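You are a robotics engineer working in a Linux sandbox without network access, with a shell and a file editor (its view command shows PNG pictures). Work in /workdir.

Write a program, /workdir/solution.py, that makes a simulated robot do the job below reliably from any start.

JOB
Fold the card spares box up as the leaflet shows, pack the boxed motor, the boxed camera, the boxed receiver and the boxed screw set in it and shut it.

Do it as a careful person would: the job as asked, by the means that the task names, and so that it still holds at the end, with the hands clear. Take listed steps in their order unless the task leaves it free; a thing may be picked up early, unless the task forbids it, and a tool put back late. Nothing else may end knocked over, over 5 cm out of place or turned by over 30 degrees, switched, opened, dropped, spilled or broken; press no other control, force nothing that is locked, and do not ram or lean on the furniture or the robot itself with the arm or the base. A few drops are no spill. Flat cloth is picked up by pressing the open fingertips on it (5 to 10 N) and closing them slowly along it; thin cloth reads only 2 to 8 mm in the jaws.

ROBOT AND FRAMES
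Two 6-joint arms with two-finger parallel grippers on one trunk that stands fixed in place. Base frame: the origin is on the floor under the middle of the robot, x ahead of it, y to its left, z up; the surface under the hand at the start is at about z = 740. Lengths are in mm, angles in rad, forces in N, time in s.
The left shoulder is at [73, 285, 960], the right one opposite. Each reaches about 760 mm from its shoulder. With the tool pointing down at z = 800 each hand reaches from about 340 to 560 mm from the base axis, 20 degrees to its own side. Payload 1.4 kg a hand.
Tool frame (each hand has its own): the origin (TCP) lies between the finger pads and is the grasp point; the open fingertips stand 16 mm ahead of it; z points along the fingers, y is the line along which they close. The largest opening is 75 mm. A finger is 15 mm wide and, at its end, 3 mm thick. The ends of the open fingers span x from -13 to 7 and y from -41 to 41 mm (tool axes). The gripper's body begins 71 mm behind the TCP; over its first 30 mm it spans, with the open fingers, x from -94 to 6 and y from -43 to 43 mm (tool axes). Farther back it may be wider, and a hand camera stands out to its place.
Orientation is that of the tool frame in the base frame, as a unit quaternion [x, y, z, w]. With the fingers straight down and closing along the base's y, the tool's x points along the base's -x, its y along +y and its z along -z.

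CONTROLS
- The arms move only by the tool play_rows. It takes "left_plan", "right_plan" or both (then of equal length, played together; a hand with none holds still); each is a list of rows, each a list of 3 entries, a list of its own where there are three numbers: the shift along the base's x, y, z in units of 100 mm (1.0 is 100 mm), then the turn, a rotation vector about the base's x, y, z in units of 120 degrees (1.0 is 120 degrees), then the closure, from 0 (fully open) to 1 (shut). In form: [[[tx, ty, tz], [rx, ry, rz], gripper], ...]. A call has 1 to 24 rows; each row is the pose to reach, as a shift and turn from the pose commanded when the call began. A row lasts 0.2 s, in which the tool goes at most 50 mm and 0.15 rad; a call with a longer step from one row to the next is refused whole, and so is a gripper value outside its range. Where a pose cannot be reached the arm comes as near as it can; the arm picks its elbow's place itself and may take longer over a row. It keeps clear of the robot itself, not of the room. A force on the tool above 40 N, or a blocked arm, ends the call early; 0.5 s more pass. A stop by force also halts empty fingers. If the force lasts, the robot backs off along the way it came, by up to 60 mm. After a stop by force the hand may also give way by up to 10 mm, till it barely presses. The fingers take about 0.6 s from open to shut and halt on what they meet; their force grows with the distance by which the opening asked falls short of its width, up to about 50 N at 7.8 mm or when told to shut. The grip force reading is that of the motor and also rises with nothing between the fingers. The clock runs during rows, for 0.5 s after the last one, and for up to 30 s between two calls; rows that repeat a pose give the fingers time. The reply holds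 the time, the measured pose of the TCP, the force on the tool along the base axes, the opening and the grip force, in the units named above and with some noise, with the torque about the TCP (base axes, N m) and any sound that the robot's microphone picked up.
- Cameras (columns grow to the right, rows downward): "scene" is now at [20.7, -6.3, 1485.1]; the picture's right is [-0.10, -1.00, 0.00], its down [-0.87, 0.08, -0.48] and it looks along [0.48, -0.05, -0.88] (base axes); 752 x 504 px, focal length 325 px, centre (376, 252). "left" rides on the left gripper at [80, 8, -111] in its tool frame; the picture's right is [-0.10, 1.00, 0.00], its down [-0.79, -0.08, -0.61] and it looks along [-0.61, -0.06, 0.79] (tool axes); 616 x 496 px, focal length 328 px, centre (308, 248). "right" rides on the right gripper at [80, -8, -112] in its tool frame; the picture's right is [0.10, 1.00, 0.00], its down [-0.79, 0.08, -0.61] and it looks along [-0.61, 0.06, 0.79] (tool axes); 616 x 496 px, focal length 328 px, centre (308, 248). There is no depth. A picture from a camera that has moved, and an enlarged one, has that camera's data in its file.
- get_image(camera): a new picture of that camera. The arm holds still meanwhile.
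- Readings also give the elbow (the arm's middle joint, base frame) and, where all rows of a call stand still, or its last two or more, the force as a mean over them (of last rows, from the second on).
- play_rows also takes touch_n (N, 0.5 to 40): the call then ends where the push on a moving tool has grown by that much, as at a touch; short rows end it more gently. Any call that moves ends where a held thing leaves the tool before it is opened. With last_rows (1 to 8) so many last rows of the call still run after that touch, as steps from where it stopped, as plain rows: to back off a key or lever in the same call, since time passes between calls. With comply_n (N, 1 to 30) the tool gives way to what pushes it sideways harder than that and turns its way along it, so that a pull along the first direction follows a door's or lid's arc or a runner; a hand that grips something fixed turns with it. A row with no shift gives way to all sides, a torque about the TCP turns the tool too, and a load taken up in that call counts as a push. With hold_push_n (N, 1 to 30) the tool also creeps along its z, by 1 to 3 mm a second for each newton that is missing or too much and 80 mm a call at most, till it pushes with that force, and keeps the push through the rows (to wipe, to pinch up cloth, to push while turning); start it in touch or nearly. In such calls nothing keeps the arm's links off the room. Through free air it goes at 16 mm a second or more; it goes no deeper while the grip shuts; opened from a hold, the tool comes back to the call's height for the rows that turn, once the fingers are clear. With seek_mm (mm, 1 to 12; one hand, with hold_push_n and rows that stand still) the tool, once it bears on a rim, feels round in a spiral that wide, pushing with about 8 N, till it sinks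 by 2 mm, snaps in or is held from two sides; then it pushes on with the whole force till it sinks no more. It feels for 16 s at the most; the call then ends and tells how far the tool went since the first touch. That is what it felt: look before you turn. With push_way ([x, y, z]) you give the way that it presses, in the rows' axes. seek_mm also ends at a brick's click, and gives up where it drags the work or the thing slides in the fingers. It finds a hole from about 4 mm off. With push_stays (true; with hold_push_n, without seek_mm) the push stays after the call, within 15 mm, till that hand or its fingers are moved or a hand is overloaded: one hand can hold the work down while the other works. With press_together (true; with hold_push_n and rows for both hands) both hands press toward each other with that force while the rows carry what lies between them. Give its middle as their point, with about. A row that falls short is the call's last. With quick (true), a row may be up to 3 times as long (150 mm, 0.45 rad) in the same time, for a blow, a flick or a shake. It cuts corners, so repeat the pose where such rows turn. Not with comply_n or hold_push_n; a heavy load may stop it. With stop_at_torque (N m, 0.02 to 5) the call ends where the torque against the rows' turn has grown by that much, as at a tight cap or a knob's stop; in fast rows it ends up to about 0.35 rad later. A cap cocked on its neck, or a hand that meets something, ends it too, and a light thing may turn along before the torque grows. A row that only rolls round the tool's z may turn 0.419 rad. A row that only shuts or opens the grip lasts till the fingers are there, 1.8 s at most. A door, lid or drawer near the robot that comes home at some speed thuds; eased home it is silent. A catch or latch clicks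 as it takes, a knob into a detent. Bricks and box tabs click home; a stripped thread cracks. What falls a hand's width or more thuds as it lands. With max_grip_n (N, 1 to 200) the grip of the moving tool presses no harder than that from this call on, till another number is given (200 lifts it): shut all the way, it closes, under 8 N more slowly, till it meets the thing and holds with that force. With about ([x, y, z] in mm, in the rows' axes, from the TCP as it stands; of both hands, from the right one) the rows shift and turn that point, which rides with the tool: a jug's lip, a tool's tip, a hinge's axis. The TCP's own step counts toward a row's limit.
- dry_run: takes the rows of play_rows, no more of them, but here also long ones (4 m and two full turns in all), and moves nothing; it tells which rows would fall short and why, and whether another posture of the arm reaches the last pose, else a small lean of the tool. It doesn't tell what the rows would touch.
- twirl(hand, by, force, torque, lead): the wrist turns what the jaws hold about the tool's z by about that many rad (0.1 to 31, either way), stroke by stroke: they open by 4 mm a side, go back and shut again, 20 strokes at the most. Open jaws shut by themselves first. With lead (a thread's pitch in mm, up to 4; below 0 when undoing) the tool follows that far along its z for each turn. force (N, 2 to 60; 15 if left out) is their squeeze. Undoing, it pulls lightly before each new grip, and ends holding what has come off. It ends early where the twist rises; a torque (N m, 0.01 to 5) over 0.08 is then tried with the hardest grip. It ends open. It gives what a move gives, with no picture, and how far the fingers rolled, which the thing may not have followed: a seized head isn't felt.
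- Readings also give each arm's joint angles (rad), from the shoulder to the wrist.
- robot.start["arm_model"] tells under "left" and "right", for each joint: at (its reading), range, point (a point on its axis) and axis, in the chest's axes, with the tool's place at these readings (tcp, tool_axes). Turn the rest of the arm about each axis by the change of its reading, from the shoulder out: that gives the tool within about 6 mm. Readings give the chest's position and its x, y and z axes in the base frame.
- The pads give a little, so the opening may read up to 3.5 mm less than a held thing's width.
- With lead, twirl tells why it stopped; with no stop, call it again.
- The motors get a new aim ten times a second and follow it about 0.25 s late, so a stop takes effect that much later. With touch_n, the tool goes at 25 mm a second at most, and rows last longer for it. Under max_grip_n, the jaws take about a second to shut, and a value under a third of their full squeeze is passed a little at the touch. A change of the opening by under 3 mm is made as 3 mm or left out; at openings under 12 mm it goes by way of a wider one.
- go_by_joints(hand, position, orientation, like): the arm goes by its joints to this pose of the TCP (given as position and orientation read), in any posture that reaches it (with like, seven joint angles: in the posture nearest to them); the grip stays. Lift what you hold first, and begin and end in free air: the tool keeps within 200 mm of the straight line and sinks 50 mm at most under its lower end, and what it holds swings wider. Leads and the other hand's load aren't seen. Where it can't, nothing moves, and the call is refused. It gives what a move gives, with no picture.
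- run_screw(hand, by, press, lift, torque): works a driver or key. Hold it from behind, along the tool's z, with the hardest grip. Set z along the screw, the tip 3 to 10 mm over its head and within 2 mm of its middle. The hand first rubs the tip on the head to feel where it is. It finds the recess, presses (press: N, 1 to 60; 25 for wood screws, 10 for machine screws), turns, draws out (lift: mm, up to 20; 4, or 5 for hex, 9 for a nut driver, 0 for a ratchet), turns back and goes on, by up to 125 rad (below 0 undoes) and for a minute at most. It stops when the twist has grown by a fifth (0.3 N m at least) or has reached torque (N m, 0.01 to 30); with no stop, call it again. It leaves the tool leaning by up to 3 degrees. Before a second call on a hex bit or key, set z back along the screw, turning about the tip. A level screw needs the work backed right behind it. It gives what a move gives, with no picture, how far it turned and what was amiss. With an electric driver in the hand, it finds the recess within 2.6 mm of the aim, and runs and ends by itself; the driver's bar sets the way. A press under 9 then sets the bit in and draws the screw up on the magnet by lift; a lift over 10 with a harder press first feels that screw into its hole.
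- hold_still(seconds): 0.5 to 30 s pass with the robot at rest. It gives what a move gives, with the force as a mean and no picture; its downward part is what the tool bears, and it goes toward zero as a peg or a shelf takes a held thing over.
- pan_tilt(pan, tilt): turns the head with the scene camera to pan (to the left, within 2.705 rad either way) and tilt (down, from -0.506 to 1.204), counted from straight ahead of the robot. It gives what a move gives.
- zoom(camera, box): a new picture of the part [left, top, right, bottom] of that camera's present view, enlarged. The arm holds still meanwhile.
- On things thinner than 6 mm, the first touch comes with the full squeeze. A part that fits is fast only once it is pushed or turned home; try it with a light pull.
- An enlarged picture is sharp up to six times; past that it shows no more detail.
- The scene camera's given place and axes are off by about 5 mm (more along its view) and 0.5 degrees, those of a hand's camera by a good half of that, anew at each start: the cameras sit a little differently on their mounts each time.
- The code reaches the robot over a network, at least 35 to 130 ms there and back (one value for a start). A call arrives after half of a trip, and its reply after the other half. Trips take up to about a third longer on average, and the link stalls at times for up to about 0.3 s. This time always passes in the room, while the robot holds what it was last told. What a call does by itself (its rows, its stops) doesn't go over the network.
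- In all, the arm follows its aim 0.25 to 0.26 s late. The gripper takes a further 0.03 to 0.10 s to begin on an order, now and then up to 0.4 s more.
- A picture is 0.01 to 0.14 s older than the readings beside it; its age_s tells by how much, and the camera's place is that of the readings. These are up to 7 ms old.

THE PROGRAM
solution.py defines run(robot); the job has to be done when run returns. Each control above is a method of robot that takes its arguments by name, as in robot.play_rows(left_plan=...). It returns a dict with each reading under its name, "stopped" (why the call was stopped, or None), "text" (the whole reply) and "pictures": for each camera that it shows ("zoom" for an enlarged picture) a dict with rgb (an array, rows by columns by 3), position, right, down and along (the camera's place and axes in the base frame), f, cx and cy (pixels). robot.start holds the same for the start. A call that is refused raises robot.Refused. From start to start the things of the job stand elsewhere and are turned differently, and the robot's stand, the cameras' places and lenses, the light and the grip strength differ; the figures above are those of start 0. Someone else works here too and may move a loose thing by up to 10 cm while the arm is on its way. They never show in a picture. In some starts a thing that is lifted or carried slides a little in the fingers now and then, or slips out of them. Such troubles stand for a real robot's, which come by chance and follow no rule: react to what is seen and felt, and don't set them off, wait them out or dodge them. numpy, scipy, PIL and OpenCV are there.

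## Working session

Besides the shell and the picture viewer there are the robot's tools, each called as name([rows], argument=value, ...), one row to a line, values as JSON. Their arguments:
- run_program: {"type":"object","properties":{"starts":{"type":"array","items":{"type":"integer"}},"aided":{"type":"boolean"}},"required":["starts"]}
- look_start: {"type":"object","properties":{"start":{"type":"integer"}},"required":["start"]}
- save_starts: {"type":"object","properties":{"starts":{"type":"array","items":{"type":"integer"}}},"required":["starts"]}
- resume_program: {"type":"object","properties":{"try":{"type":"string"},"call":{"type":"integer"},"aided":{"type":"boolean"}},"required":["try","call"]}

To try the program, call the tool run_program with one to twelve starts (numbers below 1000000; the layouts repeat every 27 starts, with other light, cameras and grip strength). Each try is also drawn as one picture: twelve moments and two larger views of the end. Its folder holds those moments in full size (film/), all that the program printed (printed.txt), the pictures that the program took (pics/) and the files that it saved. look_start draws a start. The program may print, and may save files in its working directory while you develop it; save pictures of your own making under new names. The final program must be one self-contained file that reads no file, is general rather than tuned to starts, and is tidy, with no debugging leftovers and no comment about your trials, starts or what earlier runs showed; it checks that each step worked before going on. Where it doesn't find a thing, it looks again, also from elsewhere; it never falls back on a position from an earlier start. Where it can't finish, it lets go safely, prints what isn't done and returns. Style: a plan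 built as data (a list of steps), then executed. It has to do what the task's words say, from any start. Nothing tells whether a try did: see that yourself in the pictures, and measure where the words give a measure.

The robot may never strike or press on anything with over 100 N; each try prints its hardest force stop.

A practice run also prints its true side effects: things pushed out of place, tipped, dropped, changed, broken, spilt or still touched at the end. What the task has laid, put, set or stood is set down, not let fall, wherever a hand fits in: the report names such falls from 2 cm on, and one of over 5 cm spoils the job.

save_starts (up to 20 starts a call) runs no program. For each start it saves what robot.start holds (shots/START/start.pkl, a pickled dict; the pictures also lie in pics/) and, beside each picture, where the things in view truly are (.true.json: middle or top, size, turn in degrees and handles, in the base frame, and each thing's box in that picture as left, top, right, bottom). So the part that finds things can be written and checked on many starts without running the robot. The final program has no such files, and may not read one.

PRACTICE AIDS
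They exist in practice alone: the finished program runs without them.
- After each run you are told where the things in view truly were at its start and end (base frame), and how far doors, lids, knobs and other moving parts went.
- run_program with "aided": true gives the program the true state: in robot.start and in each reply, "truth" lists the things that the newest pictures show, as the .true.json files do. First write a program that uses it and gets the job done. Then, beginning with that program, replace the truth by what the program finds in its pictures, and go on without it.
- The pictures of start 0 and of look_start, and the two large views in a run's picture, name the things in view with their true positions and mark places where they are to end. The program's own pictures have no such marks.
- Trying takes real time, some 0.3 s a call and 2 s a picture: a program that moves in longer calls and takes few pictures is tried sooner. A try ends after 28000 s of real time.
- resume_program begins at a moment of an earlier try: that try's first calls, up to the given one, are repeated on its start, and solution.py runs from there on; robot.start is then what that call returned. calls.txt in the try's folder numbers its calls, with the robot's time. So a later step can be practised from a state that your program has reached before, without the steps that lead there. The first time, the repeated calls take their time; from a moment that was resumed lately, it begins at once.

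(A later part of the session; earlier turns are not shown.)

```bash
cd /workdir; ls -la . src dev; wc -l src/*.py dev/*.py
```

```text
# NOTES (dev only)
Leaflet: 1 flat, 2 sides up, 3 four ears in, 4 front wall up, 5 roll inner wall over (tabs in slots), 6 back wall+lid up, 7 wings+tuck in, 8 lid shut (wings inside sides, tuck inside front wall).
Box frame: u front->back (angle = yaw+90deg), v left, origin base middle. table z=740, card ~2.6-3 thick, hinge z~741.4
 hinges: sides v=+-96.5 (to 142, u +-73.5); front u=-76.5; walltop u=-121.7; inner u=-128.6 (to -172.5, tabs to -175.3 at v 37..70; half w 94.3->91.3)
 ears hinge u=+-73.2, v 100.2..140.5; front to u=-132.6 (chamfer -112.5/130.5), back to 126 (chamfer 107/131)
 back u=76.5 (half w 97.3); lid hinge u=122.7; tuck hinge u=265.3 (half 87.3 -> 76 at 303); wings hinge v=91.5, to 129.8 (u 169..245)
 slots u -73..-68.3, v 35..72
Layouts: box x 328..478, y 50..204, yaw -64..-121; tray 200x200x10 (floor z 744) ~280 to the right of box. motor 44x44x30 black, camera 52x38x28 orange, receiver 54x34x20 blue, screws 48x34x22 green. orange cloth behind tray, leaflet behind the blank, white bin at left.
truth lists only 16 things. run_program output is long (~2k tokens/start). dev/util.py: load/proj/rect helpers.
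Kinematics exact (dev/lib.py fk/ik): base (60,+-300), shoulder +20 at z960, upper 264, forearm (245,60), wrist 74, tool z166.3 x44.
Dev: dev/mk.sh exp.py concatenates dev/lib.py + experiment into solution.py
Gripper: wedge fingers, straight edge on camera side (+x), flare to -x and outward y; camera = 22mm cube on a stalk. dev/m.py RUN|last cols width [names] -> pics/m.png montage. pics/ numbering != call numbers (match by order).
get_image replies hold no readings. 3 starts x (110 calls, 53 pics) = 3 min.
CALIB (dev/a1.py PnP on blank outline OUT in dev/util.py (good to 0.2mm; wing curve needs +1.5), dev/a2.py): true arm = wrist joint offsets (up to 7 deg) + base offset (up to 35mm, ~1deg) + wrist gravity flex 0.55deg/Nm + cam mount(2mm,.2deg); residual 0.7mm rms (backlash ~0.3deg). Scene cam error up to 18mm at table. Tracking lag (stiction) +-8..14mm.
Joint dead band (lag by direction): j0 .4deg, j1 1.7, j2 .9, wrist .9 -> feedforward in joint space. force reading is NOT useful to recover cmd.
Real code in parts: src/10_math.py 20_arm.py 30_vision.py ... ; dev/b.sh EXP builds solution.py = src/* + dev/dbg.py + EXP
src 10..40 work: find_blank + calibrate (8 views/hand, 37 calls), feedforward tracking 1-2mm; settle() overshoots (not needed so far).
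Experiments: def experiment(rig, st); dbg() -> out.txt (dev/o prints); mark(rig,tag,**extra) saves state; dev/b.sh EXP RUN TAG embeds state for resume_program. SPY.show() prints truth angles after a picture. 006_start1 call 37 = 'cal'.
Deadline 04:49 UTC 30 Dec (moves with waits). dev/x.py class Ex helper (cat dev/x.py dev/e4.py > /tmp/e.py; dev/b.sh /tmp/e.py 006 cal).
PHYSICS: flap lifted by friction with UPRIGHT finger (tilt 0 or -10), pressed 10mm beyond edge (~4N); tilt>=8deg outward rides over. Tip on card reads w=3.6, on table 0.7. Hold-down cmd w=-12 gives 8N. Wrist is soft (~0.5N/mm). White tub at left: left forearm hits it at 65deg outward tilt.
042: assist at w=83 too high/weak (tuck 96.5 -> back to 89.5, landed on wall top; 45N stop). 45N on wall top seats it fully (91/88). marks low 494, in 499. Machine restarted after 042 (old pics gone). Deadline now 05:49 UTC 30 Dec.
043: passive shoehorn (R tip inside wall, lean 24) gets tuck(90) in (sticks a while), lid 92, NO click, springs open => no latch; hold must come from tuck spring (set ~55, max ~108) (+friction). Wing rear edges on ears hold B. Don't pre-bend lid crease (B must rise first). Replay of 470 calls takes ~20 min real.
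PLAN C: tuck prefold only 108; close: L hook to total 148, R fingertip on tuck face r24, L moves to rear edge (r17) presses 12N, R pushes tuck to 103 + down (position feedback), R presses home, hold 20 s.
044 (keep/044_start1): new poses for tuck(108 -> set 56)/wings/pack all WORK (R forearm leant on something 15N at call 352, L approach to right wing). Hook closing with tuck 56 FAILED: L finger ended on top of the tuck, B stayed ~70, wings jammed on ears. marks: open 418, packed 470. Resume 311 + 213 calls took 26 min.
045: pin at lid's left edge (as raise_lid) gets B=90/lid 21 fine; after R lets go at 110 the box SLIDES (3.3N push at s=90). -> R keeps hold till 148 with grasp at right end (v-70, lean 58, w38). 044@470 cached. replay 470 calls ~10 min.
046: R (v-68, lean57, w37) flare corner (x=-94 at 72mm) meets tuck at total ~130 -> let go at 121; pin at s=128. Thumb at total 132 bent tuck to 86+ and slipped (lid not low enough). cached resume of 56 calls = 4 min.
047: pin s=128 + R lets go at 120 + to 148 + thumb hand-over WORK. L backing at s=17,12N closed the lid by itself (lid spring only ~160) -> backing at s=8, 10N.
048: FIRST COMPLETE BOX, lid STAYS SHUT (lid 95.3, B~87, tuck 84; pressed too far -> aim total 180). Box slid 26mm while L went 120->148 alone (lid only 42) but thumb from total 132 worked. src saved in keep/src_048.
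.:
total 120
drwxr-xr-x  9 agent agent  4096 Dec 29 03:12 .
drwxr-xr-x 22 root  root   4096 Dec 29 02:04 ..
drwxr-xr-x  2 agent agent  4096 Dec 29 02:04 dev
drwxr-xr-x  5 agent agent  4096 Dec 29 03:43 keep
drwxr-xr-x  2 agent agent  4096 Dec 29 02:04 pics
drwxr-xr-x 50 agent agent  4096 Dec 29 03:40 runs
drwxr-xr-x 29 agent agent  4096 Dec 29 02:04 shots
-rw-r--r--  1 agent agent 66790 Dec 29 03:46 solution.py
drwxr-xr-x  2 agent agent  4096 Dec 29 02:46 src
drwxr-xr-x  3 agent agent  4096 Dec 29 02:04 start0

dev:
total 220
drwxr-xr-x 2 agent agent   4096 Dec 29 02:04 .
drwxr-xr-x 9 agent agent   4096 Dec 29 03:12 ..
-rw-r--r-- 1 agent agent   3774 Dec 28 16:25 a1.py
-rw-r--r-- 1 agent agent   1610 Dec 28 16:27 a2.py
-rw-r--r-- 1 agent agent   1508 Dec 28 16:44 a3.py
-rw-r--r-- 1 agent agent    820 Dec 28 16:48 a4.py
-rw-r--r-- 1 agent agent    736 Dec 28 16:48 a5.py
-rw-r--r-- 1 agent agent    621 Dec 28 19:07 a6.py
-rwxr-xr-x 1 agent agent    441 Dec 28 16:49 b.sh
-rw-r--r-- 1 agent agent 108538 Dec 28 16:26 cal.pkl
-rw-r--r-- 1 agent agent   3470 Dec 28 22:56 dbg.py
-rw-r--r-- 1 agent agent    854 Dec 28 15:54 e1.py
-rw-r--r-- 1 agent agent   1666 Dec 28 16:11 e2.py
-rw-r--r-- 1 agent agent    236 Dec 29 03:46 e3.py
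-rw-r--r-- 1 agent agent   1411 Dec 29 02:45 e4.py
-rwxr-xr-x 1 agent agent    159 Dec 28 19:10 go
-rw-r--r-- 1 agent agent    910 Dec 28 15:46 kin.py
-rw-r--r-- 1 agent agent   6487 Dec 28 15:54 lib.py
-rwxr-xr-x 1 agent agent   1310 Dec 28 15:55 m.py
-rwxr-xr-x 1 agent agent     59 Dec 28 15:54 mk.sh
-rwxr-xr-x 1 agent agent    131 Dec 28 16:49 o
-rw-r--r-- 1 agent agent   1395 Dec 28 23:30 off.py
-rw-r--r-- 1 agent agent   4509 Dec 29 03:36 plan.py
-rw-r--r-- 1 agent agent   5257 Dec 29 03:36 smoke.py
-rw-r--r-- 1 agent agent   2468 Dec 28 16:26 util.py
-rw-r--r-- 1 agent agent   2539 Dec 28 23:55 x.py

src:
total 72
drwxr-xr-x 2 agent agent  4096 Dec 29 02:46 .
drwxr-xr-x 9 agent agent  4096 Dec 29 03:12 ..
-rw-r--r-- 1 agent agent  1023 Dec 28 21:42 10_math.py
-rw-r--r-- 1 agent agent 12036 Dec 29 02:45 20_arm.py
-rw-r--r-- 1 agent agent  3985 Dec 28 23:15 25_box.py
-rw-r--r-- 1 agent agent  8099 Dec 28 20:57 30_vision.py
-rw-r--r-- 1 agent agent  4162 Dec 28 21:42 40_calib.py
-rw-r--r-- 1 agent agent 16365 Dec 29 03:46 50_fold.py
-rw-r--r-- 1 agent agent 12184 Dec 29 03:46 55_lid.py
   59 src/10_math.py
  251 src/20_arm.py
   80 src/25_box.py
  158 src/30_vision.py
   94 src/40_calib.py
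  341 src/50_fold.py
  245 src/55_lid.py
   53 dev/a1.py
   26 dev/a2.py
   27 dev/a3.py
   16 dev/a4.py
   15 dev/a5.py
   10 dev/a6.py
   55 dev/dbg.py
   14 dev/e1.py
   33 dev/e2.py
    4 dev/e3.py
   18 dev/e4.py
   20 dev/kin.py
  117 dev/lib.py
   21 dev/m.py
   26 dev/off.py
   59 dev/plan.py
   73 dev/smoke.py
   42 dev/util.py
   34 dev/x.py
 1891 total
```

```bash
cd /workdir; cat src/10_math.py src/20_arm.py src/25_box.py
```

```text
import cv2
import numpy as np
from scipy.ndimage import map_coordinates
from scipy.optimize import least_squares
from scipy.spatial.transform import Rotation

# ---------------------------------------------------------------- geometry

X, Y, Z = np.eye(3)
rad, deg = np.radians, np.degrees
TABLE = 740.0


class Failed(Exception):
    """A step could not be done."""


def vec(*values):
    return np.array(values, float)


def norm(v):
    return float(np.linalg.norm(v))


def unit(v):
    return np.asarray(v, float) / max(norm(v), 1e-9)


def expm(v):
    return cv2.Rodrigues(np.asarray(v, float))[0]


def logm(R):
    return Rotation.from_matrix(R).as_rotvec()


def rx(a):
    return expm(X * a)


def ry(a):
    return expm(Y * a)


def rz(a):
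    return expm(Z * a)


def frame(z, x):
    """Tool orientation with the fingers along z and the camera side toward x."""
    z = unit(z)
    x = unit(np.asarray(x, float) - z * np.dot(x, z))
    return np.column_stack([x, np.cross(z, x), z])


DOWN = frame(-Z, -X)


# ---------------------------------------------------------------- arms

HANDS = ("left", "right")
SIDE = {"left": 1.0, "right": -1.0}
OTHER = {"left": "right", "right": "left"}
JOINT_LOW = vec(-2.583, -1.536, 0.42, -1.536, 0.035, -2.059)
JOINT_HIGH = vec(3.019, 2.059, 3.054, 1.536, 3.107, 2.059)
TOOL_AT_ZERO = np.array([[0.0, 0, 1], [0, 1, 0], [-1, 0, 0]])
WRIST_TO_TCP = vec(44, 0, 166.3)
TCP_TO_TIP = vec(0, 0, 16)
FULL_OPENING = 75.0
JOINT_GIVE = 1e-3 / vec(80, 80, 80, 12, 12, 10)
WRIST_FLEX = vec(0, 0, 0, 0.11, 0.11, 0)
NO_PUSH = np.zeros(3)


def chain(hand, q):
    """TCP position and orientation, and each joint's point and axis."""
    s = -SIDE[hand]
    base = vec(60, 300 * SIDE[hand], 960)
    R0 = rz(s * q[0])
    R1 = R0 @ ry(q[1])
    R2 = R1 @ ry(q[2] - np.pi / 2)
    R3 = R2 @ ry(q[3])
    R4 = R3 @ rz(-s * (q[4] - np.pi / 2))
    R = R4 @ rx(s * q[5]) @ TOOL_AT_ZERO
    shoulder = base + 20 * R0[:, 0]
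    elbow = shoulder + 264 * R1[:, 2]
    forearm = elbow + R2 @ vec(245, 0, 60)
    wrist = forearm + 74 * R3[:, 0]
    points = np.array([base, shoulder, elbow, forearm, wrist, wrist])
    axes = np.array([s * Z, R0[:, 1], R0[:, 1], R0[:, 1], -s * R3[:, 2], s * R4[:, 0]])
    return wrist + R @ WRIST_TO_TCP, R, points, axes


def inverse(hand, p, R):
    """Joint angles for a TCP pose; beyond reach the elbow comes out straight."""
    s = -SIDE[hand]
    w = p - R @ WRIST_TO_TCP - vec(60, 300 * SIDE[hand], 960)
    yaw = np.arctan2(w[1], w[0])
    M = rz(-yaw) @ R @ TOOL_AT_ZERO.T
    pitch, swing = np.arctan2(-M[2, 0], M[0, 0]), np.arcsin(np.clip(M[1, 0], -1, 1))
    M = rz(-swing) @ ry(-pitch) @ M
    out, up = np.hypot(w[0], w[1]) - 20 - 74 * np.cos(pitch), w[2] + 74 * np.sin(pitch)
    a, b, d = 264.0, np.hypot(245, 60), np.hypot(out, up)
    q1 = np.arctan2(out, up) - np.arccos(np.clip((a * a + d * d - b * b) / (2 * a * d), -1, 1))
    q2 = np.pi - np.arccos(np.clip((a * a + b * b - d * d) / (2 * a * b), -1, 1)) + np.arctan2(60, 245)
    return vec(s * yaw, q1, q2, pitch - q1 - q2 + np.pi / 2, np.pi / 2 - s * swing,
               s * np.arctan2(M[2, 1], M[1, 1]))


def slack(q):
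    """How far the nearest joint is from its end, in rad."""
    return float(np.minimum(q - JOINT_LOW, JOINT_HIGH - q).min())


class Arm:
    """One arm: where its fingertips truly are, and how its joints trail their aim.

    error holds joint offsets (6), base turn (3) and shift (3), camera turn (3)
    and shift (3), and the wrist's droop under its own weight.
    """

    ERROR_MEAN = np.r_[np.zeros(18), rad(0.55)]
    ERROR_SPREAD = np.r_[rad([0.2, 0.5, 0.6, 5, 3, 3]), rad([0.7, 0.7, 1.0]), 25, 15, 6,
                         rad([0.3] * 3), 2.5, 2.5, 3, rad(0.15)]

    def __init__(self, hand, start):
        self.hand = hand
        self.base = vec(60, 300 * SIDE[hand], 900)
        self.error = self.ERROR_MEAN.copy()
        self.read(start)
        p, R = chain(hand, self.q)[:2]
        self.aim = (p, R)
        self.goal, self.strained, self.push = self.q.copy(), self.q.copy(), NO_PUSH
        self.opening = float(start[hand + "_width"])
        self.way, self.astray = np.zeros(6), False
        self.band = rad([0.35, 1.6, 0.85, 0.9, 0.9, 0.9])
        self.bias = np.zeros(6)
        lens = Camera.of(start["pictures"][hand])
        self.mount = (R.T @ (lens.p - p), R.T @ lens.R)

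    def read(self, reply):
        q = np.delete(np.array(reply[self.hand + "_joint angles"], float), 2)
        p, _, points, axes = chain(self.hand, q)
        jacobian = np.cross(axes, p - points).T
        miss = np.array(reply[self.hand + "_position"]) - p
        self.q = q + jacobian.T @ np.linalg.solve(jacobian @ jacobian.T + 1e4 * np.eye(3), miss)
        self.width, self.grip = float(reply[self.hand + "_width"]), float(reply[self.hand + "_finger_force"])
        self.force = np.array(reply[self.hand + "_force"], float)

    def offsets(self, q, error):
        _, R, points, axes = chain(self.hand, q)
        hand_mass = points[4] + 59 * R[:, 2]
        link_mass = (points[3] + points[4]) / 2
        droop = np.zeros(6)
        droop[3] = np.cross(hand_mass - points[3] + 0.45 * (link_mass - points[3]), -Z) @ axes[3]
        droop[4] = np.cross(hand_mass - points[4], -Z) @ axes[4]
        return error[:6] + error[18] * 0.00981 * droop

    def pose(self, q=None, error=None):
        """True pose of the point midway between the fingertips."""
        q = self.q + WRIST_FLEX * (self.q - self.strained) if q is None else q
        error = self.error if error is None else error
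        p, R = chain(self.hand, q + self.offsets(q, error))[:2]
        lean = expm(error[6:9])
        return self.base + lean @ (p + R @ TCP_TO_TIP - self.base) + error[9:12], lean @ R

    def joints(self, tip, R):
        """Joint readings at which the fingertips truly have this pose."""
        lean = expm(self.error[6:9]).T
        p = self.base + lean @ (tip - R @ TCP_TO_TIP - self.error[9:12] - self.base)
        q = inverse(self.hand, p, lean @ R)
        return q - self.offsets(q, self.error)

    def lens(self, q=None, error=None):
        """True pose of the hand camera."""
        error = self.error if error is None else error
        tip, R = self.pose(q, error)
        return tip + R @ (self.mount[0] + error[15:18] - TCP_TO_TIP), R @ expm(error[12:15]) @ self.mount[1]

    def lead(self, q, push):
        """The aim that draws the joints to q against their friction, the fingertips pushing with that force."""
        self.goal, self.push = q, push
        p, R, points, axes = chain(self.hand, q)
        q = q + JOINT_GIVE * (1 + WRIST_FLEX) * (np.cross(axes, p + R @ TCP_TO_TIP - points) @ push)
        self.way = np.clip(self.way + (q - self.strained) / rad(0.12), -1, 1)
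        self.strained = q
        aim = np.clip(q + self.way * self.band + self.bias, JOINT_LOW - 0.05 * np.eye(6)[2] + 0.02, JOINT_HIGH - 0.02)
        return chain(self.hand, aim)[:2]

    def halt(self):
        """A call has ended early, so the aim is known only roughly."""
        self.aim, self.way, self.push = chain(self.hand, self.q)[:2], np.zeros(6), NO_PUSH
        self.goal = self.strained = self.q.copy()
        self.astray = True

    def learn(self):
        """After a move through free air, adapt to what each joint fell short by."""
        if self.astray:
            (p, R), (wanted_p, wanted_R) = chain(self.hand, self.q)[:2], chain(self.hand, self.goal)[:2]
            self.aim = (self.aim[0] + p - wanted_p, R @ wanted_R.T @ self.aim[1])
            self.goal, self.strained, self.astray = self.q.copy(), self.q.copy(), False
            return
        short = np.clip(self.goal - self.q, -rad(1), rad(1)) * (np.abs(self.way) > 0.99)
        self.band = np.clip(self.band + 0.2 * short * self.way, rad(0.1), rad(2.5))
        self.bias += 0.15 * short


class Rig:
    """Both arms and the cameras, in true coordinates."""

    def __init__(self, robot):
        self.robot = robot
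        self.arm = {hand: Arm(hand, robot.start) for hand in HANDS}
        self.scene = Camera.of(robot.start["pictures"]["scene"])
        self.heard = []

    def note(self, reply):
        for arm in self.arm.values():
            arm.read(reply)
        return reply

    def send(self, rows, **options):
        """Play rows of (joint angles, opening, push) for one or both hands; False if stopped."""
        aims = {hand: [(*self.arm[hand].lead(q, push), opening, push) for q, opening, push in rows[hand]]
                for hand in rows}
        last = {hand: (*self.arm[hand].aim, self.arm[hand].opening, NO_PUSH) for hand in rows}
        aims = subdivide(last, aims, 49.0, 0.148)
        for first in range(0, len(next(iter(aims.values()))), 24):
            plans = {}
            for hand in rows:
                arm, part = self.arm[hand], aims[hand][first:first + 24]
                plans[hand + "_plan"] = [
                    [((p - arm.aim[0]) / 100).tolist(), (logm(R @ arm.aim[1].T) / rad(120)).tolist(),
                     float(np.clip(1 - opening / FULL_OPENING, 0, 1))] for p, R, opening, _ in part]
                arm.aim, arm.opening = part[-1][:2], part[-1][2]
            reply = self.note(self.robot.play_rows(**plans, **options))
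            if reply["stopped"] or "out of reach" in reply["text"]:
                for hand in HANDS if reply["stopped"] else rows:
                    self.arm[hand].halt()
                return False
        return True

    def goal(self, hand):
        arm = self.arm[hand]
        return (*arm.pose(arm.goal), arm.opening, arm.push)

    def move(self, paths, speed=150.0, rest=0, **options):
        """Lead the fingertips through (point, orientation, opening, push); None keeps the value before."""
        dense = subdivide({hand: self.goal(hand) for hand in paths}, paths, speed * 0.2, min(0.11, speed / 500))
        rows = {hand: [(self.arm[hand].joints(p, R), *more) for p, R, *more in dense[hand]] for hand in paths}
        return self.send({hand: r + r[-1:] * rest for hand, r in rows.items()}, **options)

    def travel(self, goals, speed=200.0):
        """Go straight to poses in free air, turning each wrist the way its joints allow."""
        paths = {}
        for hand, (p, R, opening, *_) in goals.items():
            arm = self.arm[hand]
            p0, q0, q1 = self.goal(hand)[0], arm.goal, arm.joints(p, R)
            paths[hand] = [(p0 + t * (p - p0), arm.pose(q0 + t * (q1 - q0))[1], opening)
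                           for t in (0.2, 0.4, 0.6, 0.8, 0.94, 0.985, 1)]
        done = self.move(paths, speed)
        if done:
            for hand in goals:
                self.arm[hand].learn()
        return done

    def make_up(self, hand, most):
        """The push that should take the fingertips the rest of the way to their goal; at most so much more."""
        arm = self.arm[hand]
        p, R, points, axes = chain(hand, arm.goal)
        levers = np.cross(axes, p + R @ TCP_TO_TIP - points)
        more = 0.7 * np.linalg.solve(levers.T @ (JOINT_GIVE[:, None] * levers), self.goal(hand)[0] - arm.pose()[0])
        return arm.push + more * min(1.0, most / max(norm(more), 1e-9))

    def look(self, hand):
        """A picture of a hand camera, with that camera's true pose."""
        picture = self.robot.get_image(camera=hand)["pictures"][hand]
        return Camera.of(picture).placed(*self.arm[hand].lens())

    def overview(self, points):
        """An enlarged picture of the scene camera that holds these points."""
        height, width = self.scene.rgb.shape[:2]
        pixels = self.scene.project(np.asarray(points, float))
        size = vec(width, height)
        half = size * min(0.5, max(np.max(np.ptp(pixels, axis=0) / size) / 2, 1 / 12))
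        middle = np.clip((pixels.min(0) + pixels.max(0)) / 2, half, size - half)
        box = [int(round(v)) for v in np.r_[middle - half, middle + half]]
        picture = self.robot.zoom(camera="scene", box=box)["pictures"]["zoom"]
        return Camera.of(picture).placed(self.scene.p, self.scene.R)


def subdivide(start, paths, shift, turn):
    """Fill in equally long lists of poses so that no step exceeds shift and turn."""
    dense = {hand: [] for hand in paths}
    for poses in zip(*paths.values()):
        end = {hand: tuple(old if new is None else new for new, old in zip((*pose, NO_PUSH), start[hand]))
               for hand, pose in zip(paths, poses)}
        steps = {hand: (end[hand][0] - start[hand][0], logm(end[hand][1] @ start[hand][1].T),
                        end[hand][3] - start[hand][3]) for hand in paths}
        count = max(1, *(int(np.ceil(max(norm(d) / shift, norm(w) / turn, norm(f) / shift)))
                         for d, w, f in steps.values()))
        for hand, (d, w, f) in steps.items():
            p, R, opening, push = start[hand]
            dense[hand] += [(p + t * d, expm(t * w) @ R, opening + t * (end[hand][2] - opening), push + t * f)
                            for t in np.arange(1, count + 1) / count]
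        start = end
    return dense




# ---------------------------------------------------------------- the box
# Box coordinates: u from the front wall toward the lid, v to the left, w up from the table.

CARD = 3.0
HINGE_LEVEL = 1.5


def both_halves(half):
    return half + [(u, -v) for u, v in half[::-1]]


# Panel: (panel that it hangs on, middle of its crease, way out from the crease, outline when flat).
PANELS = {
    "base": (None, (0, 0), (1, 0), both_halves([(76.5, 96.5), (-76.5, 96.5)])),
    "front wall": ("base", (-76.5, 0), (-1, 0), both_halves([(-76.5, 98.3), (-121.7, 98.3)])),
    "wall top": ("front wall", (-121.7, 0), (-1, 0), both_halves([(-121.7, 94.4), (-128.6, 94.4)])),
    "inner wall": ("wall top", (-128.6, 0), (-1, 0), both_halves(
        [(-128.6, 94.1), (-172.4, 91.4), (-172.4, 71), (-175.4, 69.5), (-175.4, 37.5), (-172.4, 36)])),
    "back wall": ("base", (76.5, 0), (1, 0), both_halves([(122.7, 97.2), (76.5, 97.2)])),
    "lid": ("back wall", (122.7, 0), (1, 0), both_halves([(265.3, 93.2), (122.7, 93.2)])),
    "tuck": ("lid", (265.3, 0), (1, 0), both_halves([(303, 76.3), (265.3, 87.6)])),
}
for _hand, _s in SIDE.items():
    for _name, _parent, (_u, _v), (_du, _dv), _outline in [
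        ("side", "base", (0, 96.5), (0, 1), [(73.3, 96.5), (73.3, 142.1), (-73.3, 142.1), (-73.3, 96.5)]),
        ("front ear", _hand + " side", (-73.3, 120), (-1, 0),
         [(-73.3, 100.2), (-73.3, 140.3), (-112.5, 140.3), (-132.7, 130.3), (-132.7, 100.2)]),
        ("back ear", _hand + " side", (73.3, 120), (1, 0),
         [(126.2, 100.2), (126.2, 130.3), (106.5, 140.3), (73.3, 140.3), (73.3, 100.2)]),
        ("wing", "lid", (207, 91.5), (0, 1), [(260, 91.5), (245, 129.8), (169.3, 129.8), (152, 120.8), (139, 111),
                                             (130, 100), (127.5, 91.5)]),
    ]:
        PANELS[_hand + " " + _name] = (_parent, (_u, _s * _v), (_du, _s * _dv),
                                      [(u, _s * v) for u, v in _outline][::int(_s)])


class Box:
    """Where the box lies, and by how many degrees each crease is folded."""

    def __init__(self, middle, heading, folds=None, pitch=0.0):
        self.middle, self.heading, self.pitch = np.array(middle, float), heading, pitch
        self.folds = dict(folds or dict.fromkeys(PANELS, 0.0))
        self.R = rz(heading)

    def folded(self, panel, angle):
        return Box(self.middle, self.heading, {**self.folds, panel: angle}, self.pitch)

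    def moved(self, middle, heading):
        return Box(middle, heading, self.folds, self.pitch)

    def pitched(self, angle):
        """The box tipped forward over the foot of its front wall."""
        return Box(self.middle, self.heading, self.folds, angle)

    def placing(self, panel):
        """Turn and shift that take a panel's flat coordinates to where it is."""
        parent, crease, out, _ = PANELS[panel]
        if parent is None:
            R, foot = self.R @ ry(-rad(self.pitch)), vec(-78, 0, 0)
            return R, vec(*self.middle, TABLE) + self.R @ foot - R @ foot
        R, p = self.placing(parent)
        turn, pivot = expm(np.cross(vec(*out, 0), Z) * rad(self.folds[panel])), vec(*crease, HINGE_LEVEL)
        return R @ turn, p + R @ (pivot - turn @ pivot)

    def at(self, u, v, w, panel="base"):
        R, p = self.placing(panel)
        return p + R @ vec(u, v, w)

    def crease(self, panel):
        """A panel's own frame: its crease's middle, the way out, the crease's axis, and its inner face's normal."""
        R, p = self.placing(panel)
        out = vec(*PANELS[panel][2], 0)
        return p + R @ vec(*PANELS[panel][1], HINGE_LEVEL), R @ out, R @ np.cross(out, Z), R[:, 2]

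    def pinch(self, panel, along, radius, skew, side):
        """Pose of fingers that hold a panel by its faces; skew leans the hand along the crease."""
        middle, out, axis, _ = self.crease(panel)
        return middle + along * axis + radius * out, frame(-np.cos(rad(skew)) * out - np.sin(rad(skew)) * axis, side * axis)
```

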